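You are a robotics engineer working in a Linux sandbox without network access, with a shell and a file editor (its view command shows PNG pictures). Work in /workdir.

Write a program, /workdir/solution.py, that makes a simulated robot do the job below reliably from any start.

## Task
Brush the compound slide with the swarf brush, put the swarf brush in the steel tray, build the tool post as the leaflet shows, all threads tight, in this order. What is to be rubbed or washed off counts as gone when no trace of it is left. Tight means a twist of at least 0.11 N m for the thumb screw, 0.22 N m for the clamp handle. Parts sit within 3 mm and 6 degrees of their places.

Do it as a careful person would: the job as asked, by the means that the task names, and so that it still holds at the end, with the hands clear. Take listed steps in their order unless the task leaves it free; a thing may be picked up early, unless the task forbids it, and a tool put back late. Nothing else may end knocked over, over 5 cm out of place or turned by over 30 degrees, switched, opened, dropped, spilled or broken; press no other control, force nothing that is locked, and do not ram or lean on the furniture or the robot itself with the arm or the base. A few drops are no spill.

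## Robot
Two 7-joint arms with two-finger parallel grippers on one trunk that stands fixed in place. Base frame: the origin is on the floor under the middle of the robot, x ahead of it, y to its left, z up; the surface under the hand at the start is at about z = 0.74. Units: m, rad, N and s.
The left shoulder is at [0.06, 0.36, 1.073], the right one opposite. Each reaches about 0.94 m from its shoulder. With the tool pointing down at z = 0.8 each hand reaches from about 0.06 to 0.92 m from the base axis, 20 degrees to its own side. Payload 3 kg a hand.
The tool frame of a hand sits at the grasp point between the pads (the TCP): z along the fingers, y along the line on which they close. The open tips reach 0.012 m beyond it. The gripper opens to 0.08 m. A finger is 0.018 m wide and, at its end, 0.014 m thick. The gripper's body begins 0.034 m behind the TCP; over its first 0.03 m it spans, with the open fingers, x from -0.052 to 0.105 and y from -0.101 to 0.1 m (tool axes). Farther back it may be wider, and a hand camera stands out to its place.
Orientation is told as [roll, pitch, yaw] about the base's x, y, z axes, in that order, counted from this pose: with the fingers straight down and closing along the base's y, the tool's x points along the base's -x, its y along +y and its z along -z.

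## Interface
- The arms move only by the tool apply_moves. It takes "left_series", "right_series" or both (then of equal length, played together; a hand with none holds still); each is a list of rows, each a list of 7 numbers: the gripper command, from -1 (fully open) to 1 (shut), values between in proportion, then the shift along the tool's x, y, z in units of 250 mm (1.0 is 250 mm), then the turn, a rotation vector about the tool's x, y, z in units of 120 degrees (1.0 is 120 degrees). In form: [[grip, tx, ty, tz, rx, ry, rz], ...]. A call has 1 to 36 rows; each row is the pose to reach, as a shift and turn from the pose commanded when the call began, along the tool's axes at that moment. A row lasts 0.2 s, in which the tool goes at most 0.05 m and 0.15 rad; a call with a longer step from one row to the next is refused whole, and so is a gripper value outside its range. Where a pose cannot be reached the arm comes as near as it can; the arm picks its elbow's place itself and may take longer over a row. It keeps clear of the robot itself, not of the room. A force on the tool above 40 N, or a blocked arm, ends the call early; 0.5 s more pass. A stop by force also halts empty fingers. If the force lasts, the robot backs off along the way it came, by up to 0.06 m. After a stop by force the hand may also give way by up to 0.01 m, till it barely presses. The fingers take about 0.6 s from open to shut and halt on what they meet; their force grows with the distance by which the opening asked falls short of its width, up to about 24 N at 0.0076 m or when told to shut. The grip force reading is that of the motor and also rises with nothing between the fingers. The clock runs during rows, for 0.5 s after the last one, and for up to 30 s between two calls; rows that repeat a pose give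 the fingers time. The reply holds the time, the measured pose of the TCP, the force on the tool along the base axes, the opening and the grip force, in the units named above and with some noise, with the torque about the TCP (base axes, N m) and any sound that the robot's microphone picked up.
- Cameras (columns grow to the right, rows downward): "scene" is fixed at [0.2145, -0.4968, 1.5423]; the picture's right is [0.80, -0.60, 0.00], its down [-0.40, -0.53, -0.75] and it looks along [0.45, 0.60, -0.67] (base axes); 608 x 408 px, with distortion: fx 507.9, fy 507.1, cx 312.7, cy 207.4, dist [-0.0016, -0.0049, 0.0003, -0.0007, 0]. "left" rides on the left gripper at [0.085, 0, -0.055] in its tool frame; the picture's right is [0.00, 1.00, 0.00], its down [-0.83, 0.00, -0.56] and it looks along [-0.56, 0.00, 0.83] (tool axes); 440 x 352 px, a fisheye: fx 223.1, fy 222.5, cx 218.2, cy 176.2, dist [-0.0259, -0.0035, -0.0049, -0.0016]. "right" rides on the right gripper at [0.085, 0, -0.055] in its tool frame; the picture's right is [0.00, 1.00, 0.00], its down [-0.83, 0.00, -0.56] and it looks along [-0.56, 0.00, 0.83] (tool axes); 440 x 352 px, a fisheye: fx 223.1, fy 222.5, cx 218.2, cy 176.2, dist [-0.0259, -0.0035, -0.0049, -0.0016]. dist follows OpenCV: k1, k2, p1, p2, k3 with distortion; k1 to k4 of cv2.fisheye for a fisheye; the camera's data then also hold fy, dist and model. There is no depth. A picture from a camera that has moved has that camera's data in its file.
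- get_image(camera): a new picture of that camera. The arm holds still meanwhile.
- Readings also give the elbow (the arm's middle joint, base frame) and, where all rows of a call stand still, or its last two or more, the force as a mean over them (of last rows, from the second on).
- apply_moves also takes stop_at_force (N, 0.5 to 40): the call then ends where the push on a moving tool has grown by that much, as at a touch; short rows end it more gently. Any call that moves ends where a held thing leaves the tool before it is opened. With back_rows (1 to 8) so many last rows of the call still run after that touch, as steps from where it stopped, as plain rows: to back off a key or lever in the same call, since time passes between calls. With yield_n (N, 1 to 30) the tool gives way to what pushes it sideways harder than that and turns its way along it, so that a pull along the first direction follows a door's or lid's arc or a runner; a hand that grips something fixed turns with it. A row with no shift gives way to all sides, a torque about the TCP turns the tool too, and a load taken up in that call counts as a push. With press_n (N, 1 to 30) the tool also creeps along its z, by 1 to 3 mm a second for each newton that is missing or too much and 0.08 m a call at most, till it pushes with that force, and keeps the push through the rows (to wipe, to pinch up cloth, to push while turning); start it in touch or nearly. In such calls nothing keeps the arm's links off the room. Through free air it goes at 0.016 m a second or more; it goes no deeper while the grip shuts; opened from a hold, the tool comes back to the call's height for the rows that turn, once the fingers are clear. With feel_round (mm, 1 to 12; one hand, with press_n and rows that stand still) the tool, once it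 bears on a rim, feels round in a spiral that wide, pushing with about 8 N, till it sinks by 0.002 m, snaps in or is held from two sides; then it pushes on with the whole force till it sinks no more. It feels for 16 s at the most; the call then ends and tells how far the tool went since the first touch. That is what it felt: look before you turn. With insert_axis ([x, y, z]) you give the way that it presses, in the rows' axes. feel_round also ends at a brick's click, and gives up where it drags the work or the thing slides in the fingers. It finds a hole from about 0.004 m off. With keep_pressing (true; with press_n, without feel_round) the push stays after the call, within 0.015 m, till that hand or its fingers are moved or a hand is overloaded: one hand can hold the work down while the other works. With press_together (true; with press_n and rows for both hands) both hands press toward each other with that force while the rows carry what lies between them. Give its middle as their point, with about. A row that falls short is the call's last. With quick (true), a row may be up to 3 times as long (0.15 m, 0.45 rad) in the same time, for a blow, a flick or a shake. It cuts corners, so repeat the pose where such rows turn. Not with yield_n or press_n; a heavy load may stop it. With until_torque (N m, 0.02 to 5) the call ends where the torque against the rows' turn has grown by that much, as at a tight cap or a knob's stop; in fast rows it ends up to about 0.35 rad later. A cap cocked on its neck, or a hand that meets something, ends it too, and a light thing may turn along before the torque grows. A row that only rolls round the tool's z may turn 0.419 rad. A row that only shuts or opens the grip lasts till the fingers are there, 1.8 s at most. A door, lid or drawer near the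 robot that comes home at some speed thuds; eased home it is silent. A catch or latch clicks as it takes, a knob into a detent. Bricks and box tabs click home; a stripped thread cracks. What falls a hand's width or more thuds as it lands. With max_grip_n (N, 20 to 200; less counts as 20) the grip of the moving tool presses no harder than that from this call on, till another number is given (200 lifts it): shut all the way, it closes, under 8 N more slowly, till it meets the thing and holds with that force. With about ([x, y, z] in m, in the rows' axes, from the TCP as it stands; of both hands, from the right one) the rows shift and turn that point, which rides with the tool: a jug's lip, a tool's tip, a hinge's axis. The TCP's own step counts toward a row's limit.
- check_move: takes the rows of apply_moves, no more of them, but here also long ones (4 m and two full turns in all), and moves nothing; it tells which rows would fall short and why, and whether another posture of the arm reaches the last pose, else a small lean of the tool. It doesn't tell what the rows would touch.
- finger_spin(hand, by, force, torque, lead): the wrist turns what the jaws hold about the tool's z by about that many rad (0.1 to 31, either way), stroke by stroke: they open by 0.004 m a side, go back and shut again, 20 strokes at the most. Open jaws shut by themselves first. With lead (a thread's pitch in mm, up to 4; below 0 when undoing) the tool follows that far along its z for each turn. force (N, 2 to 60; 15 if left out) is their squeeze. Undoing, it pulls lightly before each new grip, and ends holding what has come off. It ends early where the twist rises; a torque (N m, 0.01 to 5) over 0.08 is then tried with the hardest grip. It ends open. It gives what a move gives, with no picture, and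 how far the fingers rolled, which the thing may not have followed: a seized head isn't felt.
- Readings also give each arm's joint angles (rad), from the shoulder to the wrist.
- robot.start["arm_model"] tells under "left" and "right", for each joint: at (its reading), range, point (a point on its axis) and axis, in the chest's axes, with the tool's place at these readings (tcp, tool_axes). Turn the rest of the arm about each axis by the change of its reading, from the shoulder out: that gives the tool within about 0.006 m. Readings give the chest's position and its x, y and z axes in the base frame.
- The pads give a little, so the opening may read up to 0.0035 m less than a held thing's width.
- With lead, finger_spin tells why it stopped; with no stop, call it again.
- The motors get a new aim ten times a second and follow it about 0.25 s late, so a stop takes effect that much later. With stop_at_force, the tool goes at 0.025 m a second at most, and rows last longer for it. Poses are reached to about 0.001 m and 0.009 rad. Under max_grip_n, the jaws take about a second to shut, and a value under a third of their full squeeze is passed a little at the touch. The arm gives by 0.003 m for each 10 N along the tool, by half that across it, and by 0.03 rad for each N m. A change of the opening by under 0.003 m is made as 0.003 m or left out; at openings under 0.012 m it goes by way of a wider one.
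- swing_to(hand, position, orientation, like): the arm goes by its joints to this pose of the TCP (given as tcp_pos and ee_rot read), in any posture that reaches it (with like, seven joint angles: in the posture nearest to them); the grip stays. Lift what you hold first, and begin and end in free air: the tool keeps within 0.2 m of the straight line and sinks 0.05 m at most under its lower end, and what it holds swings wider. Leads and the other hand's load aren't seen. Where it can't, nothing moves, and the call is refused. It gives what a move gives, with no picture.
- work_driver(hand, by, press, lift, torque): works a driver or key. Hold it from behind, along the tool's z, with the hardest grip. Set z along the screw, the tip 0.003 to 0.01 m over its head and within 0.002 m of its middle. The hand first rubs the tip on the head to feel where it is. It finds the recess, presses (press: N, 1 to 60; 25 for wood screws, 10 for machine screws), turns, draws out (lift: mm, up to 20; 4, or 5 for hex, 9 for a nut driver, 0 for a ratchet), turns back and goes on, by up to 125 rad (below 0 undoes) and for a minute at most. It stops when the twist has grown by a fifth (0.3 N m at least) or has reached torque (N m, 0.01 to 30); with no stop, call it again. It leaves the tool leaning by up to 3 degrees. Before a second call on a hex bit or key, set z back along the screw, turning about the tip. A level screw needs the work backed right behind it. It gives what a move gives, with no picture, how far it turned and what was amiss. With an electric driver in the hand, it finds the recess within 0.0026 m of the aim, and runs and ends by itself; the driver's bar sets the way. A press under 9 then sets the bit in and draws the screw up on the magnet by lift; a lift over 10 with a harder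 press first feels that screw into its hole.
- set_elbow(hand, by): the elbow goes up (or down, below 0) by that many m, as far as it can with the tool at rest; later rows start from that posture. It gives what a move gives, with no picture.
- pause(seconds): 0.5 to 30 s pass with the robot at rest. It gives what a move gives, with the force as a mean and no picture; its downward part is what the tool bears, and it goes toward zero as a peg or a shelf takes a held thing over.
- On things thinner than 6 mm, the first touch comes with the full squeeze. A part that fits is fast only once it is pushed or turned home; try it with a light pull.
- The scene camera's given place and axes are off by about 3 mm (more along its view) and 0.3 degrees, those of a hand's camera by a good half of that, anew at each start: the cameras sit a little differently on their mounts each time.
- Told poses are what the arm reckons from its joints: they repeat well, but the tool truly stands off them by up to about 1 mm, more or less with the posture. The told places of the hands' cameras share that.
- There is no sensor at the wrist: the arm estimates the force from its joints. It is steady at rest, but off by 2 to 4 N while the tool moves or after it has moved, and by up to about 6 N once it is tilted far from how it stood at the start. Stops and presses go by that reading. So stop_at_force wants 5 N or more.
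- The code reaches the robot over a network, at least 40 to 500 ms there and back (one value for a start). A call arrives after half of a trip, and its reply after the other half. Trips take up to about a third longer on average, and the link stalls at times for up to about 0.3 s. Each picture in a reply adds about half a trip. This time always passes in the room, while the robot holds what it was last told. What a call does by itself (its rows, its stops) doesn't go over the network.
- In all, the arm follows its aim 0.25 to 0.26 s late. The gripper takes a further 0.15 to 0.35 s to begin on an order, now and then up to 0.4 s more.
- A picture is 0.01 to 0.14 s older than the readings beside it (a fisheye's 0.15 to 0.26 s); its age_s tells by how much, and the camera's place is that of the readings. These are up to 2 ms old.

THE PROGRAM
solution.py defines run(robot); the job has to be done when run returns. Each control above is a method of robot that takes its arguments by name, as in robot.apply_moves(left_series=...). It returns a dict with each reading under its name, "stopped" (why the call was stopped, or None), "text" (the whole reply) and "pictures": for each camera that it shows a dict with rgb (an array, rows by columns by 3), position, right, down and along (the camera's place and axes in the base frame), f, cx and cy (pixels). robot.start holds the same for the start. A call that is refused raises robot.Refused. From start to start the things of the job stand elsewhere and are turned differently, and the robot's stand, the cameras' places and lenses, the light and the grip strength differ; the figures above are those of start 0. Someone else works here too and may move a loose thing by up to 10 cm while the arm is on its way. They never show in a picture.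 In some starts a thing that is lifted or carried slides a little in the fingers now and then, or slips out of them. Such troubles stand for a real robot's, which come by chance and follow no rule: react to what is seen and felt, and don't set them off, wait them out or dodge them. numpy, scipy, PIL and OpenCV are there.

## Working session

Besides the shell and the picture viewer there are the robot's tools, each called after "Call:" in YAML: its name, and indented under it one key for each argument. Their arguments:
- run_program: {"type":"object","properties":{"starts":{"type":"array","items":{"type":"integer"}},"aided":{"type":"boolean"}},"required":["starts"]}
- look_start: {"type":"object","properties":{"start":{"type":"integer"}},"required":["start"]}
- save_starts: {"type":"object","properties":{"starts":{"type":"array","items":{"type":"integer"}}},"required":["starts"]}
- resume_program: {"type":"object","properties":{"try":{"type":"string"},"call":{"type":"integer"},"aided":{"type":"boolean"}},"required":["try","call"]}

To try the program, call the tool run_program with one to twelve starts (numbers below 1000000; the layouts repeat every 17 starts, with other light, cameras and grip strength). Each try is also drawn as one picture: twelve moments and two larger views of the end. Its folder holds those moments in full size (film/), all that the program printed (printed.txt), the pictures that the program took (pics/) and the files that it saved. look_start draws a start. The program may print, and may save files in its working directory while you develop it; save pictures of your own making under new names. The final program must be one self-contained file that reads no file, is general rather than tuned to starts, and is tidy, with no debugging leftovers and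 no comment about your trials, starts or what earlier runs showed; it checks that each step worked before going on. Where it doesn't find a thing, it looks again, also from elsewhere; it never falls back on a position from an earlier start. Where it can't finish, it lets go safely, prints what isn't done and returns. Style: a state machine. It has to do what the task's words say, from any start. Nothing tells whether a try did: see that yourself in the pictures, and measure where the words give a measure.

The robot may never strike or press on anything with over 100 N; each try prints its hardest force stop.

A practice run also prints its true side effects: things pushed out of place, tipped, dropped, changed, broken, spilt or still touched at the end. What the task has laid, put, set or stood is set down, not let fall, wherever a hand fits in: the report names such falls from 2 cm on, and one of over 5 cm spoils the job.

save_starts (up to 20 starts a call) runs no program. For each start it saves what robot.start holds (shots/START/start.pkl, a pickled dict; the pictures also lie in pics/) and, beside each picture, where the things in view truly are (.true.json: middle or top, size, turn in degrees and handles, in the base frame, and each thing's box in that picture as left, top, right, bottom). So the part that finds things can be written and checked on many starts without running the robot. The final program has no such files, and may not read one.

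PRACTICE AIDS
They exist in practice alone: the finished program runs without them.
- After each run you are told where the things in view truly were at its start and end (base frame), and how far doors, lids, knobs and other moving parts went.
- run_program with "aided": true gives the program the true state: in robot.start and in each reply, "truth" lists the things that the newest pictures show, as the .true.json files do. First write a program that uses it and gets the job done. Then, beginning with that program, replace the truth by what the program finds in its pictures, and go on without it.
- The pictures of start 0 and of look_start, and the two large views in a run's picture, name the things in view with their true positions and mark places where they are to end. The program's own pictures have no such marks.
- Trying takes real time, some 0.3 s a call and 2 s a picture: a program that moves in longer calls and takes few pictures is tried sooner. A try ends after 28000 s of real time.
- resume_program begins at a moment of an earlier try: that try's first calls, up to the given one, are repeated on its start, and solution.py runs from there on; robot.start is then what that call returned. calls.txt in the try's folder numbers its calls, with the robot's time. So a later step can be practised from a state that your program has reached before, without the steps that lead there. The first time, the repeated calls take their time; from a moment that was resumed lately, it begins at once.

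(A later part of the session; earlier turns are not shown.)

```bash
cd /workdir && cat src/h*.py src/i*.py
```

```text
# ---------------------------------------------------------------- choosing grasps and ways

@dataclass
class Pinch:
    """Two opposite faces to hold a thing by, along the y of this pose; half is their size along x and z."""
    pose: np.ndarray
    width: float
    half: tuple
    cost: float = 0.0


TOOL_PINCHES = [Pinch(shift(x), 12, (7, 6)) for x in (-44, 0, 43)]
PINCHES = {
    BRUSH: [Pinch(shift(-28), 17.8, (12, 4.5)), Pinch(shift(-56), 17.8, (6, 4.5), 2), Pinch(shift(-84), 20, (6, 4.5), 3),
            Pinch(shift(30), 38, (10, 6.5), 4)],
    PIN: [Pinch(shift(), 8, (0, 10)), Pinch(turn('x', 90), 21, (3, 3), 3)],
    SLEEVE: [Pinch(shift(), 20, (0, 20)), Pinch(turn('x', 90), 42, (9, 9), 3)],
    TURRET: [Pinch(shift(z=14), 58, (28, 7))],
    RED_TOOL: TOOL_PINCHES,
    BLUE_TOOL: TOOL_PINCHES,
    SCREW: [Pinch(shift(), 18, (0, 5.5)), Pinch(shift(z=-19), 7.5, (0, 12), 3),
            Pinch(shift(-6.3) @ turn('y', -90) @ turn('z', 90), 12, (3.5, 2.4), 3),
            Pinch(shift(z=-35.5) @ turn('y', -80.2) @ shift(20.5) @ turn('z', 90), 44, (2.5, 3), 6)],
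    WASHER: [Pinch(shift(), 26, (1, 2))],
    COLLAR: [Pinch(shift(), 24, (0, 7)), Pinch(turn('x', 90), 14, (9, 9), 3)],
    HANDLE: [Pinch(shift(z=-6) @ turn('z', angle), 28, (0, 11), abs(angle) / 150)
             for angle in (0, 35, -35, 65, -65, 78, -78, 90)] + [Pinch(turn('x', 90), 36, (10, 10), 3)],
}
SLANTS = (5, 12, 20, 30, 37, 45, 52, 60, 75, 90, 105, 120, 135, 150, 165)
DEPTHS = (0, 3, 5.5, 7.5, 9, 10.5, 12, 13.5, 15, 16.5)
SPINS = np.array([turn('z', -angle) for angle in range(0, 360, 15)])
DOWN = turn('y', 180)
# The width to appraise shut fingers with, which leaves them no room to open, and how many poses go at a time.
SHUT, BATCH = -5, 1200


@dataclass
class Grasps:
    """Poses of the hand in a thing's frame, the widths that it meets there, and how poor each hold is."""
    poses: np.ndarray
    widths: np.ndarray
    costs: np.ndarray


def pinch_poses(kind, pinch, awkward):
    """Poses of the hand in the pinch's frame, in one stack for each way that it may point."""
    along = pinch.pose[2, 2] > 0.5
    slants = [0] + [side * slant for slant in SLANTS for side in (-1, 1) if slant <= 90 or kind is SCREW and along]
    rolls = (0,) if kind.repeat <= 180 and along else (0, 180)
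    anchors = np.array([shift(z=z) for z in ticks(pinch.half[1], 9)])
    asides, depths = ((-6, -3, 0, 3, 6), DEPTHS) if awkward else ((0,), DEPTHS[:7])
    offsets = np.array([shift(aside, 0, -depth) for aside in asides for depth in depths])
    return [np.concatenate(anchors[:, None] @ turn('y', 180 - slant) @ turn('z', roll) @ offsets)
            for slant in slants for roll in rolls]


def pinch_grasps(kind, pinch, poses):
    """Those of the poses at which the pads get a hold and the hand is clear of the thing, with widths and costs."""
    patch = np.array([(x, 0, z) for x in ticks(pinch.half[0], 1.5) for z in ticks(pinch.half[1], 0.5)])
    on_pad = apply(inv(poses), patch)[..., ::2] - PAD_MIDDLE
    touching = (np.abs(on_pad) < PAD_HALF - 0.8).all(2)[..., None]
    middle = (on_pad * touching).sum(1) / (touching.sum(1) + 1e-9)
    extent = np.sqrt(12 * ((on_pad - middle[:, None]) ** 2 * touching).sum((1, 2)) / (touching.sum((1, 2)) + 1e-9))
    costs = pinch.cost + 3 * np.maximum(1 - extent / 10, 0) + 0.5 * (norm(middle) / 8) ** 2
    least, firm = {WASHER: (1.9, 2), PIN: (2.9, 3)}.get(kind, (2.9, 6))
    costs += np.maximum(firm - extent, 0)
    poses, costs = pinch.pose @ poses[extent > least], costs[extent > least]
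    points = apply(inv(poses), kind.skin[0][thinned(len(kind.skin[0]), 300)])
    points = np.concatenate([points, points + 14 * UP], 1)
    clear = np.min([shape.distance(points).min(1) for shape in hand_kind(pinch.width + 5).shapes], 0) > 1
    return poses[clear], np.full(clear.sum(), float(pinch.width)), costs[clear]


@cache
def grasps_of(kind, awkward=False):
    """The usual holds on a kind of thing, or a choice that also has those with just an edge of the pads."""
    stacks = [pinch_grasps(kind, pinch, poses) for pinch in PINCHES[kind] for poses in pinch_poses(kind, pinch, awkward)]
    columns = [np.concatenate(parts) for parts in zip(*stacks)]
    kept = np.sort(np.random.default_rng(0).permutation(len(columns[0]))[:5000])
    return Grasps(*(column[kept] for column in columns))


def symmetries(kind):
    """The turns that leave a thing as it is."""
    spins = SPINS[::int(kind.repeat // 15) or 1]
    return np.concatenate([spins, spins @ turn('x', 180)]) if kind in REVERSIBLE else spins


def alike(kind, poses):
    """For each pair of poses: whether a thing lies the same way in both."""
    axes = poses[:, :3, 2] if kind.repeat == 0 else poses[:, :3, :3].reshape(-1, 9)
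    return norm(axes[:, None] - axes) < 0.01


@dataclass(eq=False)
class Place:
    """Poses in another thing's frame, all as good as each other, where a thing is or may go.

    The hand has to fit in at the shifts in reaches as well. The thing comes down shifted aside, and may catch at
    the heights in catches; where it is keyed, it takes a turn to get past the last of them. Where it is threaded,
    the hand should be able to turn on through the following poses. A bare place takes a thing however it is
    held. Then is where the thing goes next, with the same hold if that can be.
    """
    anchor: Thing
    poses: np.ndarray
    catches: tuple = ()
    reaches: tuple = ()
    aside: tuple = (0, 0, 0)
    keyed: bool = False
    threaded: bool = False
    bare: bool = False
    then: 'Place' = None


def room_for(points, terrain, margins, gaps):
    """For each set of points: the widest margin within which all tops stay the matching gap below them."""
    room, left = np.zeros(len(points)), np.arange(len(points))
    for margin, gap in zip(margins, gaps):
        left = left[(points[left, :, 2] - terrain.height(points[left], margin)).min(1) > gap]
        room[left] = margin
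    return room


def appraise(hands, widths, terrain, arms):
    """For poses of the hand: their cost for each arm, the fingers' room, and the angle of each arm's last joint."""
    if len(hands) > BATCH:
        batches = [appraise(hands[i:i + BATCH], widths[i:i + BATCH], terrain, arms) for i in range(0, len(hands), BATCH)]
        return [np.concatenate(parts, -1) for parts in zip(*batches)]
    tilt, sideways = angle_between(hands[:, :3, 2], -UP), np.degrees(np.arcsin(np.abs(hands[:, 2, 1]).clip(0, 1)))
    cost = np.where((tilt < 68) & (sideways < 32), (tilt / 45) ** 2 + (sideways / 18) ** 2, np.inf)
    room = np.zeros(len(hands))
    for width in np.unique(widths):
        some = np.flatnonzero(np.isfinite(cost) & (widths == width))
        points = apply(hands[some], finger_points(width, width + 5))
        room[some] = room_for(points, terrain, (1, 2, 4, 7), [-0.5] * 4)
        cost[some] += np.interp(room[some], (1, 2, 4, 7), (2.5, 1, 0.3, 0), left=np.inf)
        cost[some] += np.interp((points[..., 2] - terrain.height(points, 1)).min(1), (0, 1, 3), (1.5, 0.5, 0))
    some = np.flatnonzero(np.isfinite(cost))
    clear = room_for(apply(hands[some], BODY_POINTS), terrain, (2, 7), (2, 6))
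    cost[some] += np.interp(clear, (2, 7), (1.5, 0), left=np.inf)
    some = np.flatnonzero(np.isfinite(cost))
    costs, rolls = np.full((len(arms), len(hands)), np.inf), np.zeros((len(arms), len(hands)))
    for i, arm in enumerate(arms if len(some) else []):
        joints, strain = arm.chain.solve(hands[some])
        clear = room_for(arm.chain.wrist_points(joints), terrain, [12], [5]) > 0
        costs[i, some], rolls[i, some] = np.where(clear, cost[some] + strain, np.inf), joints[:, 6]
    return costs, room, rolls


class Table:
    """The cost of having the hand at a place, by arm, grasp and pose of the place.

    With a skew the hand is turned off by that angle about the vertical, and closing it turns the thing after it.
    Where the thing may catch, the camera should look down on the place, or it cannot tell how far off that is.
    """

    def __init__(self, place, grasps, terrain, arms, skew=0):
        self.hands = place.anchor.pose @ place.poses @ grasps.poses[:, None]
        self.hands[..., :3, :3] = turn('z', skew)[:3, :3] @ self.hands[..., :3, :3]
        shape = self.hands.shape[:2]
        widths, self.costs = np.repeat(grasps.widths + abs(skew) / 2, shape[1]), 0
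        for reach in dict.fromkeys((*place.reaches, place.aside, (0, 0, 0))):
            hands = shift(*place.anchor.pose[:3, :3] @ reach) @ self.hands
            costs, room, rolls = appraise(hands.reshape(-1, 4, 4), widths, terrain, arms)
            self.costs = np.maximum(self.costs, costs.reshape(-1, *shape) + (abs(skew) / 12) ** 3)
        if place.catches:
            self.costs += np.interp((self.hands @ CAMERA.pose)[..., 2, 2], (-0.45, 0), (0, 1))
        self.openings = np.minimum(widths + 4 + room * 1.3, WIDE_OPEN).reshape(shape)
        self.rolls, self.runs = rolls.reshape(-1, *shape), np.zeros(self.costs.shape, int)
        if place.threaded:
            self.weigh_runs()

    def weigh_runs(self):
        """Count how many poses on the hand can turn from each, and favour the long runs."""
        going, worst = np.isfinite(self.costs), self.costs
        for ahead in range(1, 13):
            later, jump = np.roll(self.costs, -ahead, 2), np.roll(self.rolls, -ahead, 2) - np.roll(self.rolls, 1 - ahead, 2)
            going = going & (later < self.costs + 1.6) & (np.abs(jump) < 1)
            self.runs, worst = self.runs + going, np.where(going, np.maximum(worst, later), worst)
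        self.costs = np.where(self.runs > 1, worst + 12 / (self.runs + 1), np.inf)


def cheapest(costs):
    index = np.unravel_index(np.argmin(costs), costs.shape)
    return costs[index], index


@dataclass
class Pick:
    """The arm, the pose and the opening to come with; the thing's pose in the hand and its width afterwards.

    With a drag the thing is not gripped, but drawn along by that shift under the shut fingertips.
    """
    arm: Arm
    hand: np.ndarray
    opening: float = 0.0
    hold: np.ndarray = None
    width: float = None
    drag: np.ndarray = None


@dataclass
class Drop:
    """The place and its pose to put a thing at, and the opening to let go with.

    The hand may be stopped short of it by the lift, and can turn the thing on from there by the run.
    """
    route: 'Route'
    place: Place
    local: np.ndarray
    opening: float
    lift: float
    run: float

    @property
    def pose(self):
        return self.place.anchor.pose @ self.local


class Route:
    """The ways for a thing to its goal, directly or by setting it down at stops and taking it anew."""
    HOP, GOOD_ENOUGH, CORNERED, DEAD_END = 3.0, 4.0, 22.0, 50.0
    LIFTS = (0, 2, 5, 10, 16)

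    def __init__(self, kind, goal, stops, terrain, arms, doubt):
        self.kind, self.goal, self.stops, self.terrain, self.arms = kind, goal, stops, terrain, arms
        self.doubt = doubt
        self.consider(grasps_of(kind))

    def consider(self, grasps):
        self.grasps, self.flaws = grasps, grasps.costs + self.doubt(len(self.arms), len(grasps.costs))
        self.arrival = self.table(self.goal).costs.min(2)
        if self.goal.then:
            self.arrival += np.minimum(self.table(self.goal.then).costs.min(2), self.HOP)
        vars(self).pop('onward', None)

    def table(self, place):
        return Table(place, self.grasps, self.terrain, self.arms)

    @cached_property
    def onward(self):
        """The least cost to the goal by arm and grasp, and for each stop that of going on from each of its poses."""
        tables = {stop: self.table(stop).costs for stop in self.stops}
        ahead, onward = self.arrival, {}
        for _ in range(3):
            for stop, costs in tables.items():
                leaving = (costs + (self.flaws + ahead)[..., None]).min((0, 1)) + self.HOP + 1.5 * stop.bare
                onward[stop] = np.where(alike(self.kind, stop.poses), leaving, np.inf).min(1)
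            ahead = np.min([ahead] + [(costs + onward[stop]).min(2) for stop, costs in tables.items()], 0)
        return ahead, onward

    def pick(self, thing):
        """The best way, if there is any, to take the thing."""
        offers = []
        for skew in (0, 15, -15, 30, -30) if thing.kind.repeat == 0 else (0,):
            table = Table(Place(thing, symmetries(thing.kind)), self.grasps, self.terrain, self.arms, skew)
            costs = table.costs + self.flaws[..., None]
            for i, arm in enumerate(self.arms):
                costs[i] += 0.1 * np.abs(table.rolls[i] - arm.joints[6])
            cost, index = cheapest(costs + self.arrival[..., None])
            if not cost < costs.min() + self.GOOD_ENOUGH:
                cost, index = cheapest(costs + np.minimum(self.onward[0], self.DEAD_END)[..., None])
            offers.append((cost, index, table))
            if np.isfinite(cost) and costs[index] < self.GOOD_ENOUGH:
                break
        cost, (arm, grasp, variant), table = min(offers, key=lambda offer: offer[0])
        cramped = cost > self.DEAD_END or table.costs[arm, grasp, variant] > self.GOOD_ENOUGH
        if cramped and self.grasps is grasps_of(self.kind):
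            self.consider(grasps_of(self.kind, awkward=True))
            return self.pick(thing)
        cornered = table.costs[arm, grasp, variant] > self.CORNERED - 9 * self.doubt() or self.terrain.covers(thing)
        if cornered and (drag := self.drag(thing)):
            return drag
        if np.isinf(cost):
            return None
        trace('pick', thing.kind.name, self.arms[arm].side, 'cost', cost, 'at pick', table.costs[arm, grasp, variant], 'flaw', self.flaws[arm, grasp], 'arrival', self.arrival[arm, grasp], 'tilt', angle_between(table.hands[grasp, variant][:3, 2], -UP), 'grasp', self.grasps.poses[grasp][:3, 3], self.grasps.poses[grasp][:3, 2], self.grasps.widths[grasp], table.openings[grasp, variant])
        return Pick(self.arms[arm], table.hands[grasp, variant], table.openings[grasp, variant],
                    inv(self.grasps.poses[grasp]), self.grasps.widths[grasp])

    def drag(self, thing):
        """The best way, if there is any, to draw a cornered thing toward where the board is bare."""
        points, upward = apply(thing.pose, thing.kind.skin[0]), unit(thing.kind.skin[1]) @ thing.pose[2, :3]
        tops = points[(upward > 0.65) & (points[:, 2] > Terrain(thing.place, [thing]).height(points, 3) - 2.5)]
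        tips = np.array([DOWN @ turn('y', slant) @ shift(9 * np.sign(slant), aside, -12.2)
                         for slant in range(-60, 61, 15) for aside in (0, -4, 4, -8, 8)])
        ways, around = 32 * circle(1, 0.4), np.vstack([radius * circle(1, 0.4) for radius in (6, 14, 25, 40)])
        offers = []
        for top in tops[thinned(len(tops), 30)]:
            hands = np.concatenate(shift(*top) @ SPINS[:, None] @ tips)
            hands = hands[np.argsort(appraise(hands, np.full(len(hands), SHUT), self.terrain, self.arms)[0].min(0))[:100]]
            crowding = np.abs(self.terrain.height(top + ways[:, None] + around) - self.terrain.level).clip(0, 30).mean(1) / 2
            crowding += 2 * self.doubt(len(ways)) + 0.15 * (tops[:, 2].max() - top[2])
            for way in np.argsort(crowding)[:6]:
                passing = np.concatenate([shift(*ways[way] * share) @ hands for share in (0, 0.5, 1)])
                costs = appraise(passing, np.full(len(passing), SHUT), self.terrain, self.arms)[0]
                cost, (arm, hand) = cheapest(costs.reshape(-1, 3, len(hands)).max(1) + crowding[way])
                offers.append((cost, Pick(self.arms[arm], shift(z=7) @ hands[hand], drag=ways[way])))
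        cost, pick = min(offers, key=lambda offer: offer[0], default=(np.inf, None))
        trace('drag', cost, pick and (pick.arm.side, pick.hand[:3, 3].round(), pick.hand[:3, 2].round(2), pick.hand[:3, 1].round(2), pick.drag.round()))
        return pick if np.isfinite(cost) else None

    def drop(self, arm):
        """Where this arm, with the hold that it has, does best to put the thing."""
        grasp = Grasps(inv(arm.hold)[None], np.array([arm.width]), np.zeros(1))

        def offer(place, onward, lift):
            raised = replace(place, poses=shift(z=lift) @ place.poses)
            table = Table(raised, grasp, self.terrain, [arm])
            cost, index = cheapest(table.costs + onward + lift + 0.1 * np.abs(table.rolls - arm.joints[6]))
            return cost, Drop(self, place, place.poses[index[2]], table.openings[index[1:]], lift, 15 * table.runs[index])

        offers = [offer(self.goal, 0, lift) for lift in self.LIFTS[:2 if self.goal.catches else None] if arm.square]
        if min((cost for cost, _ in offers), default=np.inf) > self.GOOD_ENOUGH + 2:
            offers += [offer(stop, np.minimum(onward, self.DEAD_END), lift) for stop, onward in self.onward[1].items()
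                       for lift in self.LIFTS if arm.square or stop.bare]
        cost, drop = min(offers, key=lambda offer: offer[0], default=(np.inf, None))
        if np.isinf(cost):
            raise Setback(f'no place is found to put the {arm.load.kind.name}')
        trace('drop', 'goal' if drop.place is self.goal else 'stop', cost, drop.pose[:3, 3], 'tilt', angle_between((drop.pose @ inv(arm.hold))[:3, 2], -UP), 'run', drop.run, 'lift', drop.lift)
        return drop


# ---------------------------------------------------------------- what is known of the bench

TIERS = ([TRAY, SLIDE, BRUSH, RED_TOOL, BLUE_TOOL], [TURRET], [HANDLE], [SLEEVE, WASHER, COLLAR, PIN] + [SCREW] * 4)
SWARF = np.array([-63.0, 0, 0])
BRUSH_TIP, BRUSH_SLOPE, BRUSH_DIP, DIPS = (98, 0, -6), 30, 13, (0, 0, 3, 6, 9, 9)
STROKES = [(lane, way) for lane, way in zip((0, 0, -9, -9, 9, 9, 0, 0), (25, -25) * 4)]


@dataclass(eq=False)
class Seat:
    """Where a part belongs, in the frame of the thing that carries it, and how it gets there.

    A threaded part stops short of its seat, and takes about so many turns to reach the twist (N m) that it needs.
    """
    kind: Kind
    carrier: Kind
    pose: np.ndarray
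    catches: tuple = ()
    aside: float = 0.0
    short: float = 0.0
    turns: float = 0.0
    twist: float = 0.0


SEATS = [
    Seat(PIN, SLIDE, shift(*PIN_HOLE, -2), (12.5,)),
    Seat(SLEEVE, SLIDE, shift(z=20.5), (70.5,)),
    Seat(TURRET, SLIDE, shift(z=21), (70.5, 41, 8.5)),
    Seat(RED_TOOL, TURRET, shift(-22.5, 0, -4) @ turn('z', 90), aside=-18),
    Seat(BLUE_TOOL, TURRET, shift(22.5, 0, -4) @ turn('z', -90), aside=18),
    *(Seat(SCREW, TURRET, shift(*at, 37.7), (14,), short=5, turns=4, twist=0.11) for at in SCREW_HOLES),
    Seat(WASHER, SLIDE, shift(z=44), (25.5,), short=3),
    Seat(COLLAR, SLIDE, shift(z=53), (24.5,)),
    Seat(HANDLE, SLIDE, shift(z=78), (3.6,), short=7.4, turns=4, twist=0.22),
]


class Bench:
    """The board, the leaflet and the loose things.

    Fitted holds the parts that sit in their seats, and mirages what was not there on a closer look.
    """

    def __init__(self, board, leaflet):
        self.board, self.leaflet = board, leaflet
        self.things, self.fitted, self.mirages = [], {}, []

    def the(self, kind):
        thing = next((thing for thing in self.things if thing.kind is kind), None)
        if thing is None:
            raise Setback(f'the {kind.name} is not found')
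        return thing

    def spare(self, kind):
        return [thing for thing in self.things if thing.kind is kind and thing not in self.fitted.values()]

    def scene(self, *without):
        fixed = [self.board, Thing(TABLE, self.board.pose), self.leaflet]
        return fixed + [thing for thing in self.things if thing not in without]

    def terrain(self, *without):
        return Terrain(self.board.place, self.scene(*without))

    def seat_pose(self, seat):
        return self.the(seat.carrier).pose @ seat.pose

    def in_tray(self, brush):
        points = apply(inv(self.the(TRAY).pose) @ brush.pose, BRUSH.skin[0])
        return np.all(np.abs(points) < (136, 37, 26))

    def group(self, carrier):
        """A thing with all the parts that are fitted to it."""
        parts = [part for seat, part in self.fitted.items() if seat.carrier is carrier.kind]
        return [carrier] + [thing for part in parts for thing in self.group(part)]

    def whole(self, carrier):
        """A thing and the parts that are fitted to it, as one."""
        group = self.group(carrier)
        if len(group) == 1:
            return Thing(carrier.kind, carrier.pose)
        shapes = [shape.moved(inv(carrier.pose)) for thing in group for shape in thing.shapes()]
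        return Thing(Kind(carrier.kind.name, shapes, 4), carrier.pose)

    def move(self, carrier, pose):
        change = pose @ inv(carrier.pose)
        for thing in self.group(carrier):
            thing.pose = change @ thing.pose

    def goal(self, seat):
        """The place for a part to be let down to, which for a threaded one is where the thread begins."""
        turns = SPINS if seat.twist else symmetries(seat.kind)
        poses = shift(z=seat.short) @ seat.pose @ turns
        return Place(self.the(seat.carrier), poses, seat.catches, aside=(seat.aside, 0, 0),
                     keyed=seat.kind is TURRET, threaded=seat.kind is HANDLE)

    def sweep(self, terrain):
        """The place of the brush in the middle of the swarf, in each heading that keeps its strokes off all else."""
        slide, corners = self.the(SLIDE), tuple((x, y, -DIPS[-1]) for x, y in STROKES[2:6])
        poses = shift(*SWARF - BRUSH_DIP * UP) @ SPINS @ turn('y', BRUSH_SLOPE) @ inv(shift(*BRUSH_TIP))
        points = np.concatenate([apply(slide.pose @ shift(*corner) @ poses, BRUSH.skin[0]) for corner in corners], 1)
        clear = room_for(points + DIPS[-1] * UP, terrain, [7], [-BRUSH_DIP - 2]) > 0
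        return Place(slide, poses[clear & (np.abs(poses[:, 0, 0]) < 0.3)], reaches=corners, then=self.tray_place())

    def tray_place(self):
        return Place(self.the(TRAY), shift(z=11) @ SPINS[::12])

    def stands(self, thing):
        """The free holes, pegs and bars for a thing."""
        others = [other.place for other in self.things if other is not thing]
        catches = {SCREW: (15,), PIN: (7.5,), WASHER: (), BRUSH: ()}.get(thing.kind, (8,))
        return [Place(self.board, stand @ (SPINS if thing.kind is HANDLE else symmetries(thing.kind)), catches)
                for stand in STANDS.get(thing.kind, [])
                if all(norm(point_in(self.board.pose, stand[:3, 3]) - other) > 24 for other in others)]

    def bare_spots(self, terrain):
        """The barest spot on either half of the board, in the board's frame."""
        spots = np.dstack([*np.mgrid[-140:141:4.0, -360:361:4.0], np.zeros((71, 181))])
        bare = np.abs(terrain.height(apply(self.board.pose, spots), 2) - self.board.place[2]) < 1
        room = 4 * ndimage.distance_transform_edt(np.pad(bare, 1))[1:-1, 1:-1]
        merit = np.minimum(room, 55) - 0.15 * np.maximum(spots[..., 0], 0) - 0.03 * np.abs(spots[..., 1])
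        return [spots[half][merit[half].argmax()] for half in (spots[..., 1] > 0, spots[..., 1] < 0)]

    def clearings(self, kind, terrain):
        """Places for a thing to rest on the bare spots."""
        places = []
        steady = {SCREW: SCREW.rests[1:2], HANDLE: LYING}.get(kind, kind.rests)
        for spot, rest in itertools.product(self.bare_spots(terrain), steady):
            rolls = SPINS[:1] if rest in (0, *LYING) else SPINS[::12]
            poses = np.concatenate(SPINS[:, None] @ tilted(rest) @ rolls)
            lowest = apply(poses[0], kind.creases[:, 0])[:, 2].min()
            poses = shift(*spot - lowest * UP) @ poses
            poses = poses[room_for(apply(self.board.pose @ poses, kind.skin[0]), terrain, [7], [-1.5]) > 0]
            if len(poses):
                places.append(Place(self.board, poses, bare=True))
        return places

    def stops(self, thing, terrain):
        """Where a thing may be set down on its way. To stand the short pin up, the hand needs the slide's height."""
        deck = [Place(self.the(SLIDE), shift(*SWARF + 10.5 * UP) @ SPINS, bare=True)] if thing.kind is PIN else []
        return self.stands(thing) + self.clearings(thing.kind, terrain) + deck
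```

```bash
cd /workdir && cat src/f*.py src/j*.py
```

```text
# ---------------------------------------------------------------- finding things

# The radius up to which a thing may be mistaken for a part of another.
SMALL = 40


class Terrain:
    """The height of the things' tops over each square millimetre round a middle point."""
    HALF = np.array([350, 700])

    def __init__(self, middle, things):
        self.corner, self.level = np.round(middle[:2]) - self.HALF, middle[2]
        self.roofs = [thing for thing in things if overhangs(thing, self.level)]
        self.top = np.zeros(2 * self.HALF, np.float32)
        self.widened = {0: self.top}
        for shape in (shape for thing in things for shape in thing.shapes()):
            corners = shape.corners()[:, :2] - self.corner
            low, high = (np.clip(c, 0, 2 * self.HALF).astype(int) for c in (corners.min(0), corners.max(0) + 1))
            top = self.top[low[0]:high[0], low[1]:high[1]]
            if shape.form == 'block' and min(shape.half[:2]) > 100 and shape.pose[2, 2] > 0.9999:
                outline = cv2.convexHull(np.int32(np.round(corners - low)[:, ::-1]))
                np.maximum(top, cv2.fillConvexPoly(top * 0, outline, shape.pose[2, 3] + shape.half[2]), out=top)
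            elif top.size:
                starts = np.dstack([*np.mgrid[low[0]:high[0], low[1]:high[1]], np.full(top.shape, 2000.0)])
                near, far = shape.span(starts + (*self.corner, 0), -UP)
                np.maximum(top, np.where(near < far, 2000 - near, 0), out=top)

    def height(self, points, margin=0):
        """The highest top within the margin of each point."""
        if margin not in self.widened:
            disc = np.hypot(*np.mgrid[-margin:margin + 1, -margin:margin + 1]) <= margin + 0.3
            self.widened[margin] = cv2.dilate(self.top, disc.astype(np.uint8))
        cells = np.clip(points[..., :2] - self.corner + 0.5, 0, 2 * self.HALF - 1).astype(int)
        return self.widened[margin][cells[..., 0], cells[..., 1]]

    def covers(self, thing):
        points = apply(thing.pose, thing.kind.skin[0])
        return np.any(Terrain(thing.place, self.roofs).height(points) > points[:, 2] + 12)

    def settled(self, kind, poses):
        """The poses moved straight up or down until the thing touches."""
        solid = kind.skin[0][kind.skin[2] != 'shade']
        points = apply(poses, solid[thinned(len(solid), 250)])
        poses = poses.copy()
        poses[:, 2, 3] += (self.height(points) - points[..., 2]).max(1)
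        return poses


def overhangs(thing, level):
    """Whether this is a tool so high over the board's level that other things may lie under its ends."""
    return thing.kind in TOOLS and thing.place[2] > level + 35


def thinned(count, most):
    return np.random.default_rng(0).permutation(count)[:most]


def nearest_views(views, point, count):
    """The views that show a point best."""
    def worth(view):
        toward = point - view.eye
        return (sample(view.depth, view.project(point)) > norm(toward) - 30) * (unit(toward) @ view.pose[:3, 2]) / norm(toward)
    return sorted(views, key=worth, reverse=True)[:count]


def support(kind, poses, views, detail=10):
    """For each pose: the area in mm2 that speaks for it less that against it, and the area in sight.

    Bright steel shows as such only where it mirrors the room; where it mirrors the table it hardly stands out.
    """
    chosen = thinned(len(kind.skin[0]), int(detail * max(kind.radius, 40)))
    points, normals, looks = (column[chosen] for column in kind.skin)
    patches = norm(normals) * len(kind.skin[0]) / len(chosen)
    points, normals = apply(poses, points), unit(normals) @ np.swapaxes(poses[:, :3, :3], 1, 2)
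    weights = np.array([norm(view.eye - points[0, 0]) ** -2 for view in views])
    gained, shown = 0, 0
    for view, weight in zip(views, weights / weights.sum()):
        back = unit(view.eye - points)
        facing = np.maximum(dot(normals, back), 0)
        pixels, dim = view.project(points), 2 * facing * normals[..., 2] < back[..., 2]
        areas = weight * patches * facing * (sample(view.depth, pixels) > norm(points - view.eye) - 6)
        for look in np.unique(looks):
            here = looks == look
            values = sample(view.evidence(look), pixels[:, here])
            if look == 'chrome':
                values = np.where(dim[:, here], sample(view.evidence('mirror'), pixels[:, here]), values)
            gained = gained + (areas[:, here] * values).sum(1)
        shown = shown + areas.sum(1)
    return gained, shown


class Spots:
    """Places just over the table top where several views agree on a look that was not expected."""

    def __init__(self, views, terrain, board):
        xs, ys = np.mgrid[-196:200:2.0, -500:500:2.0]
        self.floor = apply(board.pose, np.dstack([xs, ys, 0 * xs]))
        self.floor[..., 2] = terrain.height(self.floor)
        self.layers = []
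        for height in (4, 11, 22, 42):
            points, sights = self.floor + height * UP, []
            for view in views:
                close = np.nonzero(norm(points - view.eye) < 330)
                pixels, reach = view.project(points[close]), norm(points[close] - view.eye)
                sights.append((view, close, pixels, (sample(view.depth, pixels) > reach - 6) * (200 / reach) ** 2))
            self.layers.append(sights)

    def best(self, shape, look):
        """The middles of the patches of this shape's size that have most of the look."""
        maps = []
        for sights in self.layers:
            gained, weight = np.zeros((2, *self.floor.shape[:2]), np.float32)
            for view, close, pixels, weights in sights:
                gained[close] += weights * sample(view.evidence(look), pixels)
                weight[close] += weights
            maps.append(ndimage.gaussian_filter((gained - 0.3) / (weight + 0.3), 0.2 * np.median(shape.half)))
        merit, spots = np.max(maps, 0) + 0.65, []
        for _ in range({'chrome': 10, 'odd': 10, 'dark': 3, 'brass': 4}.get(look, 1)):
            spot = self.floor[np.unravel_index(merit.argmax(), merit.shape)]
            peak = merit.max()
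            if peak <= 0:
                break
            for _ in range(5):
                around = norm((self.floor - spot)[..., :2]) < max(1.2 * shape.half.max(), 10)
                weights = np.maximum(merit[around] - peak / 2, 1e-6)
                spot = weights @ self.floor[around] / weights.sum()
            merit[around] = 0
            spots.append(spot)
        return spots


def tilted(tilt):
    about_y, about_x = tilt if isinstance(tilt, tuple) else (tilt, 0)
    return turn('y', about_y) @ turn('x', about_x)


def orientations(kind):
    """All the ways that a thing may lie, about 15 degrees apart."""
    poses = []
    for tilt in (*kind.rests, *kind.leans):
        upright = tilt in (0, 180)
        headings = np.arange(0, (kind.repeat or 1) if upright else 360, 10 if kind.radius > 45 else 15)
        poses += [turn('z', angle) @ tilted(tilt) for angle in headings]
    return np.array(poses)


def climb(kind, pose, views, terrain, stride):
    """A pose near this one that the views speak for more."""
    moves = [(x, y, 0, 0, 0, z) for x, y, z in itertools.product((0, -1, 1), repeat=3)]
    if kind.leans:
        moves += [(x * way, y * way, 0, y, -x, 0) for x, y, _ in circle(1, 0.8) for way in (-0.5, 0, 0.5)]
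    moves = np.array(moves) * np.repeat([1, 1.5 / kind.radius], 3)
    step = stride
    for _ in range(12):
        poses = np.array([nudged(pose, move * step) for move in moves])
        poses = terrain.settled(kind, poses) if terrain else poses
        best = np.argmax(support(kind, poses, views, 3.75)[0])
        pose, step = poses[best], step if best else step / 2
        if step < stride / 5:
            break
    return pose


def guesses(kind, shape, spot, views, terrain):
    """The few most likely poses of a thing, one shape of which shows at this spot."""
    stride = 1.2 * kind.spacing
    turned = orientations(kind) @ shift(*-shape.pose[:3, 3])
    reach = range(-1, 2) if len(turned) > 60 else range(-2, 3)
    poses = np.array([shift(*spot + (stride * x, stride * y, 0)) @ turned for x in reach for y in reach])
    poses = terrain.settled(kind, poses.reshape(-1, 4, 4))
    poses = poses[np.argsort(-support(kind, poses, views, 2)[0])]
    chosen = []
    while len(poses) and len(chosen) < 3:
        chosen.append(climb(kind, poses[0], views, terrain, stride / 1.5))
        axis = 2 if kind.repeat == 0 else 0
        poses = poses[angle_between(poses[:, :3, axis], poses[0, :3, axis]) > 28]
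    return np.array(chosen)


def level_out(thing, terrain):
    """Put a thing that nearly rests flat on what is under it exactly so; tell whether it does."""
    kind, axis = thing.kind, thing.pose[:3, 2]
    tilt = angle_between(axis, UP)
    tilts = [*kind.rests, *(180 - rest for rest in kind.rests if kind in REVERSIBLE)]
    for rest in tilts:
        if abs(tilt - rest) < min(250 / kind.radius, 15) and (kind is not SCREW or abs(tilt - rest) < 6):
            pose = nudged(thing.pose, np.r_[0, 0, 0, unit(np.cross(UP, axis)) * np.radians(rest - tilt)])
            points = apply(pose, np.concatenate([kind.creases[:, 0], kind.skin[0]]))
            lowest = points[:, 2].min()
            floors = terrain.height(points[points[:, 2] < lowest + 0.7])
            floor = floors[np.argmin(np.abs(floors - lowest))]
            if -3 < floor - lowest < 7 and np.mean(np.abs(floors - floor) < 1) > 0.3:
                thing.pose = shift(z=floor - lowest) @ pose
                return True
    return False


def stand_up(thing, board):
    """Put a round thing that is nearly upright on one of its stands exactly so; tell whether it is."""
    axis = thing.pose[:3, 2] * (np.sign(thing.pose[2, 2]) if thing.kind in REVERSIBLE else 1)
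    for stand in STANDS.get(thing.kind, []) if thing.kind.repeat == 0 and angle_between(axis, UP) < 12 else []:
        off = point_in(board.pose, stand[:3, 3]) - thing.place
        if norm(off) < 3.5:
            thing.pose = nudged(thing.pose, np.r_[0, 0, off[2], np.cross(axis, UP)])
            return True
    return False


def touch_down(thing, board):
    """Put the lowest point of a leaning thing on the board or the table, if it is nearly so; returns that point."""
    points = apply(thing.pose, np.concatenate([thing.kind.creases[:, 0], thing.kind.skin[0]]))
    foot = points[points[:, 2].argmin()]
    gap = min(foot[2] - board.place[2] - (0, TABLE_TOP), key=abs)
    if thing.kind.leans and gap < 4:
        thing.pose = shift(z=-gap) @ thing.pose
        return shift(*foot - gap * UP)
    return None


def refine(thing, views, scene, terrain, reaches=(5, 3, 2)):
    """Fit a loose thing to the views; returns how well the edges and the colours bear it out."""
    tilting = 0.6 if thing.kind.leans else 0.04
    outlined = fit({thing: FREE * (1, 1, 0.3, tilting, tilting, 1)}, views, scene, reaches)
    if stand_up(thing, scene[0]) or level_out(thing, terrain):
        outlined = fit({thing: LEVEL}, views, scene, (3, 2))
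    elif (foot := touch_down(thing, scene[0])) is not None:
        outlined = fit({thing: pivoting(thing, foot, (8, 8, 0.2, 0.15, 0.15, 0.3))}, views, scene, (3, 2))
    return outlined, *coloured(thing, views)


def coloured(thing, views):
    """The area that speaks for the thing by its colours, and what share that is of the area in sight."""
    (gained,), (shown,) = support(thing.kind, thing.pose[None], views)
    return gained, gained / (shown + 1)


def convincing(outlined, share):
    return outlined > 0.5 and share > 0 and outlined + 0.5 * share > 0.67


def overlap(first, second):
    points = np.vstack([apply(first.pose, first.kind.skin[0]), [shape.pose[:3, 3] for shape in first.shapes()]])
    return min(shape.distance(points).min() for shape in second.shapes()) < -2


def buried(thing, scene):
    """Whether much of a small thing would lie within a large one, so that it is rather a part of that."""
    points = apply(thing.pose, thing.kind.skin[0] - 1.5 * unit(thing.kind.skin[1]))
    shapes = [shape for other in scene if other.kind.radius > SMALL for shape in other.shapes()]
    return thing.kind.radius < SMALL and np.mean(np.min([shape.distance(points) for shape in shapes], 0) < 0) > 0.35


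def on_stand(kind, stand, views):
    """The most likely pose of a thing that is on this stand."""
    poses = stand @ np.array([turn('z', angle) for angle in np.arange(0, kind.repeat or 1, 5)])
    return poses[[np.argmax(support(kind, poses, views)[0])]]


def search(wanted, views, scene, any_look=False, mirages=()):
    """Find things of the wanted kinds, as many of each as it is listed, among what the scene doesn't explain.

    Nothing is taken for a thing where another one of its kind is already; each mirage there makes it count less.
    """
    def twins(thing, others):
        return sum(other.kind is thing.kind and overlap(thing, other) for other in others)

    for view in views:
        view.expect(scene)
    board = scene[0]
    terrain = Terrain(board.place, [thing for thing in scene if not overhangs(thing, board.place[2])])
    bare = Terrain(board.place, [Thing(Kind('board', BOARD.shapes[:1] + TABLE.shapes), board.pose)])
    spots, offers = Spots(views, terrain, board), []
    for kind in dict.fromkeys(wanted):
        ground, reaches = bare if kind.radius > 130 else terrain, (14, 9, 5, 3, 2) if kind.radius > 100 else (5, 3, 2)
        leads = [(shape, spot) for shape in kind.shapes if shape is kind.shapes[0] or shape.form == 'ball'
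                 for look in [shape.look] + ['odd'] * any_look for spot in spots.best(shape, look)]
        leads += [(None, board.pose @ stand) for stand in STANDS.get(kind, [])]
        for shape, lead in leads:
            best_views = nearest_views(views, lead + 10 * UP if shape else lead[:3, 3], 5)
            poses = guesses(kind, shape, lead, best_views[:3], ground) if shape else on_stand(kind, lead, best_views)
            gained = support(kind, poses, best_views)[0]
            for pose in poses[gained > max(0.5 * gained.max(), 0)]:
                thing = Thing(kind, pose)
                outlined, gained, share = refine(thing, best_views, scene, terrain, reaches)
                offered(thing, outlined, gained, share)
                if convincing(outlined, share) and not twins(thing, scene) and not buried(thing, scene):
                    merit = gained / share * (share + 0.2) * (outlined - 0.3) ** 2
                    offers.append((merit / 4 ** twins(thing, mirages), thing))
    found, missing = [], list(wanted)
    for _, thing in sorted(offers, key=lambda offer: -offer[0]):
        if thing.kind in missing and not any(overlap(thing, other) or overlap(other, thing) for other in found):
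            found.append(thing)
            missing.remove(thing.kind)
    return found


def best_rectangle(views, shade, face, poses):
    """The pose at which a block's upper face has most of a shade within its rim, as against just outside it."""
    points, _, first, second = face.creases(45).transpose(1, 0, 2)
    upper = np.maximum(first @ face.pose[:3, 2], second @ face.pose[:3, 2]) > 0.9
    points, outward = points[upper], (first + second - face.pose[:3, 2])[upper]
    contrast = 0
    for view in views:
        image = cv2.GaussianBlur(view.rgb @ np.float32(shade), (0, 0), 2.5)
        inner, outer = (sample(image, view.project(apply(poses, points + side * outward))) for side in (-14, 14))
        contrast = contrast + np.clip(inner - outer, -20, 60).mean(1)
    return poses[np.argmax(contrast)], contrast.max() / len(views)


def spread_over(xs, ys, height, headings):
    places = np.array([shift(x, y, height) for x in xs for y in ys])
    return (places[:, None] @ np.array([turn('z', angle) for angle in headings])).reshape(-1, 4, 4)


# ---------------------------------------------------------------- keeping the bench up to date from pictures

TOOL_PLAY = (3, 3, 1, 0.01, 0.02, 0.05)
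SEAT_PLAY = {RED_TOOL: TOOL_PLAY, BLUE_TOOL: TOOL_PLAY, TURRET: (1, 1, 2, 0.02, 0.02, 0.05),
             HANDLE: (0.5, 0.5, 2, 0.02, 0.02, 0.15)}


def find_bench(views):
    """The board and the leaflet, roughly, from pictures taken high above the table."""
    face = block((-140, 140), (-360, 285), (-15, 0), 'board')
    poses = spread_over(range(600, 900, 14), range(-350, 350, 14), 755, range(-16, 17, 4))
    pose, contrast = best_rectangle(views, (1, 1, -2), face, poses)
    board = Thing(BOARD, pose)
    outlined = fit({board: LEVEL, **{view.lens: MOUNT for view in views}}, views, [], (10, 6, 3))
    trace('board', board.place, heading(board.pose), contrast, outlined)
    if contrast < 8:
        raise Setback('the board is not found')
    poses = board.pose @ spread_over(range(150, 300, 12), range(-300, 300, 12), -15, range(-20, 21, 4))
    leaflet = Thing(LEAFLET, best_rectangle(views, (0, 0, 1), LEAFLET.shapes[0], poses)[0])
    fit({leaflet: LEVEL * 2}, views, [board], (10, 6, 3))
    return Bench(board, leaflet)


def calibrate(bench, views, arms):
    """Find how the cameras sit on their mounts, from what is known to lie level, and the fingers before them."""
    slack = {thing: LEVEL for thing in [bench.board, bench.leaflet] + bench.spare(SLIDE)}
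    fit({**slack, **{arm.lens: MOUNT * 1.5 for arm in arms}}, views, bench.scene(), (5, 3, 2) if bench.things else (8, 5, 3, 2))
    for arm in arms:
        offsets = []
        for view in (view for view in views if view.lens is arm.lens):
            told = view.hand.pose @ inv(arm.offset)
            pads, hand = Thing(PADS, told), view.hand
            view.hand = Thing(Kind('hand', HOUSING), told)
            fit({pads: pivoting(pads, told, (1, 1.5, 0.7, 0.001, 0.001, 0.001))}, [view], [])
            view.hand = hand
            offsets.append(point_in(inv(told), pads.place))
        arm.pads = np.median(offsets, 0)
        trace('calibration', arm.side, step_between(np.eye(4), arm.lens.pose) * np.repeat([1, 57.3], 3), 'pads', arm.pads, np.std(offsets, 0))


def confirm(bench, thing, views):
    """Fit a thing anew near where it was; tell whether the views still show it there.

    The slide is fitted without the parts on it, since these have some play. A pull on the handle may have turned it.
    """
    whole, others = (Thing(SLIDE, thing.pose), [thing]) if thing.kind is SLIDE else (bench.whole(thing), bench.group(thing))
    scene = bench.scene(*others)
    for view in views:
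        view.expect(scene)
    if support(whole.kind, whole.pose[None], views)[1][0] < 0.01 * norm(whole.kind.skin[1]).sum():
        return True
    if thing in bench.fitted.values():
        offers = [Thing(whole.kind, whole.pose @ turn('z', angle)) for angle in (0, -4, 4)]
        merits = [fit({offer: LEVEL * (0.12, 0.12, 1, 1, 1, 0.15)}, views, scene) for offer in offers]
        outlined, whole = max(merits), offers[np.argmax(merits)]
    elif thing.kind in (SLIDE, TRAY):
        angles = np.array([0, 4, 8] if any(part.kind is HANDLE for part in bench.group(thing)) else [0])
        offers = [Thing(whole.kind, twirled(whole.pose, point_in(whole.pose, (-45, 0, 0)), -angle)) for angle in angles]
        merits = [fit({offer: LEVEL * (0.3, 0.3, 1, 1, 1, 0.1)}, views, scene) for offer in offers]
        outlined, whole = max(merits), offers[np.argmax(merits - 0.1 * np.sign(angles))]
    else:
        outlined = refine(whole, views, scene, bench.terrain(*others), (8, 5, 3, 2))[0]
    share = coloured(whole, views)[1]
    trace('confirm', thing.kind.name, outlined, share, step_between(thing.pose, whole.pose) * np.repeat([1, 57.3], 3))
    seen('confirm', views, [whole], scene)
    if outlined + 0.3 * max(share, -0.6) < (0.55 if len(views) > 1 else 0.45) or outlined < 0.35:
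        return False
    bench.move(thing, whole.pose)
    return True


def find_nearby(bench, thing, views):
    """Search for a thing round where it was thought to be; tell whether it is found."""
    found = search([thing.kind], views, bench.scene(thing))
    trace('refound', [other.place for other in found])
    if not found or norm(found[0].place - thing.place) > 125:
        return False
    thing.pose = found[0].pose
    return True


def track(bench, thing, views):
    """Follow a thing. If it is gone it is forgotten, unless it belongs to the post: that is searched for as a whole."""
    if confirm(bench, thing, nearest_views(views, thing.place + 8 * UP, 4)):
        return
    if thing.kind is SLIDE or thing in bench.fitted.values():
        for whole in search([bench.whole(thing).kind], views, bench.scene(*bench.group(thing))):
            bench.move(thing, whole.pose)
    else:
        bench.things.remove(thing)


def track_tool(bench, seat, views):
    """Take note if a tool has been shaken out of the turret: its colour is missing there, and it is found elsewhere."""
    tool = bench.fitted[seat]
    if np.isinf(misfit(bench, tool, [bench.seat_pose(seat)], nearest_views(views, bench.the(TURRET).place + 15 * UP, 4))):
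        for found in search([tool.kind], views, bench.scene()):
            trace('fallen', tool.kind.name, found.place)
            bench.fitted.pop(seat).pose = found.pose


def find_things(bench, views, arms):
    """Keep what the views bear out, and search them for all that is missing."""
    for thing in [thing for thing in bench.things if thing.kind is TURRET or thing not in bench.fitted.values()]:
        track(bench, thing, views)
    for seat in [seat for seat in bench.fitted if seat.kind in TOOLS]:
        track_tool(bench, seat, views)
    for tier, any_look in [(tier, bool(bench.mirages)) for tier in TIERS] + [(sum(TIERS, []), True)]:
        missing = list((Counter(tier) - Counter(thing.kind for thing in bench.things)).elements())
        if missing:
            bench.things += search(missing, views, bench.scene(), any_look, bench.mirages)
        if SLIDE in missing and not bench.fitted:
            calibrate(bench, views, arms)
    trace('found', len(bench.things), 'missing', [kind.name for kind in Counter(sum(TIERS, [])) - Counter(thing.kind for thing in bench.things)])


def check_hold(bench, arm, view):
    """Find how the load lies between the pads: as it was grasped, unless the view speaks clearly for a slip."""
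    load, pads, scene = arm.load, arm.pose @ shift(z=4), bench.scene(arm.load)
    grasped = Thing(load.kind, arm.pose @ arm.grasped)
    view.expect(scene)

    def in_sight(thing):
        return len(find_edges(view, thing, scene + [thing], 2).points)

    def tried(pose, spreads, reaches):
        thing = Thing(load.kind, pose)
        outlined = fit({thing: pivoting(thing, pads, spreads)}, [view], scene, reaches)
        slip = step_between(pads, thing.pose @ inv(grasped.pose) @ pads)
        merit = (outlined - 0.35 + 0.3 * coloured(thing, [view])[1]) * min(in_sight(thing) / (in_sight(grasped) + 1), 1)
        return merit - 0.012 * norm(slip[:3]) - 0.25 * norm(slip[3:]), thing.pose

    slides = [pads @ shift(x, 0, z) @ turn('y', angle) @ inv(pads) @ grasped.pose
              for x in (-10, -5, 0, 5, 10) for z in (-4, 0, 4, 8) for angle in range(-42, 43, 6)]
    gained, shown = support(load.kind, np.array(slides), [view], 3)
    starts = [grasped.pose, load.pose] + [slides[i] for i in np.argsort(-gained / (shown + shown.mean() + 1e-6))[:3]]
    kept = tried(grasped.pose, (0.3, 0.3, 0.3, 0.005, 0.005, 0.005), (3, 2))
    slid = max((tried(pose, (2, 0.3, 2, 0.01, 0.12, 0.01), (8, 5, 3, 2)) for pose in starts), key=lambda offer: offer[0])
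    moved = norm(apply(slid[1] - grasped.pose, load.kind.skin[0])).max()
    if max(kept[0], slid[0]) > 0.15 and in_sight(load) > 7:
        load.pose = (slid if slid[0] - kept[0] > max(0.15, 5 / in_sight(load)) and moved > 2.7 else kept)[1]
    trace('hold', load.kind.name, 'points', in_sight(grasped), 'kept', kept[0], 'slid', slid[0], step_between(np.eye(4), inv(pads) @ slid[1] @ inv(grasped.pose) @ pads)[[0, 2, 4]] * (1, 1, 57.3), 'SLID' if load.pose is slid[1] else '', 'opening', arm.opening)
    seen('hold', [view], [load], scene)
    arm.hold = inv(arm.pose) @ load.pose


def with_lever(seated, views):
    """This pose of the handle, turned to where the lever's outline shows best."""
    def shown(pose):
        edges = [find_edges(view, Thing(LEVER, pose), [Thing(HANDLE, pose)], 3) for view in views]
        return sum((found.match(np.zeros(len(found.points)), 1.5)[1] - 0.3).sum() for found in edges)
    return max((seated @ turn('z', angle) for angle in range(0, 360, 3)), key=shown)


def misfit(bench, part, seated, views):
    """Fit a part that should sit at one of these poses; tell how far off it is, where 1 is just allowed."""
    scene, whole = bench.scene(*bench.group(part)), bench.whole(part)
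    for view in views:
        view.expect(scene)
    spreads = SEAT_PLAY.get(part.kind, (0.5, 0.5, 2, 0.02, 0.02, 0.05))

    def tried(pose, start):
        found = Thing(whole.kind, pose @ start)
        outlined = fit({found: pivoting(found, pose, spreads)}, views, scene, (8, 5, 3, 2))
        return outlined + 0.3 * coloured(found, views)[1], outlined, found, pose

    starts = [turn('z', angle) for angle in ((0, -4, 4) if part.kind in SEAT_PLAY else (0,))]
    if part.kind in TOOLS:
        strays = spread_over(range(-28, 29, 4), range(-8, 9, 2), 0, range(-15, 16, 3))
        starts.append(strays[np.argmax(support(part.kind, seated[0] @ strays, views, 3)[0])])
    offers = itertools.starmap(tried, itertools.product(seated, starts))
    _, outlined, found, pose = max(offers, key=lambda offer: offer[0])
    off = step_between(pose, found.pose)
    trace('seat', part.kind.name, outlined, coloured(found, views)[1], off * np.repeat([1, 57.3], 3))
    seen('seat', views, [found], scene)
    if outlined < 0.35 or part.kind in TOOLS and coloured(found, views)[1] < -0.2:
        return np.inf
    bench.move(part, nudged(pose, off * (1, 1, 0, 0, 0, 1)))
    return max(norm(off[:3]) / 3, np.degrees(norm(off[3:5] if part.kind is HANDLE else off[3:])) / 6)


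def swarf_grain(slide, view):
    """The fine light and dark pattern on the part of the slide where the swarf lies, zero where it is hidden."""
    xs, ys = np.mgrid[-46:46:0.7, -40:40:0.7]
    points = apply(slide.pose, SWARF + np.dstack([xs, ys, 0 * xs]))
    pixels = view.project(points)
    shown = sample(view.depth, pixels) > norm(points - view.eye) - 5
    inside = ndimage.binary_erosion(shown, iterations=4) & (np.abs(xs) < 36) & (np.abs(ys) < 30.5)
    light = np.log(sample(view.rgb, pixels).mean(2) + 10) * inside
    fine, coarse = (ndimage.gaussian_filter(light, width) / (ndimage.gaussian_filter(1.0 * inside, width) + 1e-6)
                    for width in (0.8, 2.4))
    swarfed(light, (fine - coarse) * inside)
    return (fine - coarse) * inside


def swarf_left(first, now):
    """The share of its first pattern that is left in the worst quarter of the swarf; what is hidden counts as left."""
    both = (first != 0) & (now != 0)
    quarters = [(xs, ys) for xs in (slice(66), slice(66, None)) for ys in (slice(57), slice(57, None))]
    shares = [(first * now)[part].sum() / (first * first * both)[part].sum() if both[part].sum() > 300 else 1.0
              for part in quarters if np.count_nonzero(first[part]) > 600]
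    trace('swarf left', np.array(shares), [int(both[part].sum()) for part in quarters])
    return max(shares, default=1.0)
```

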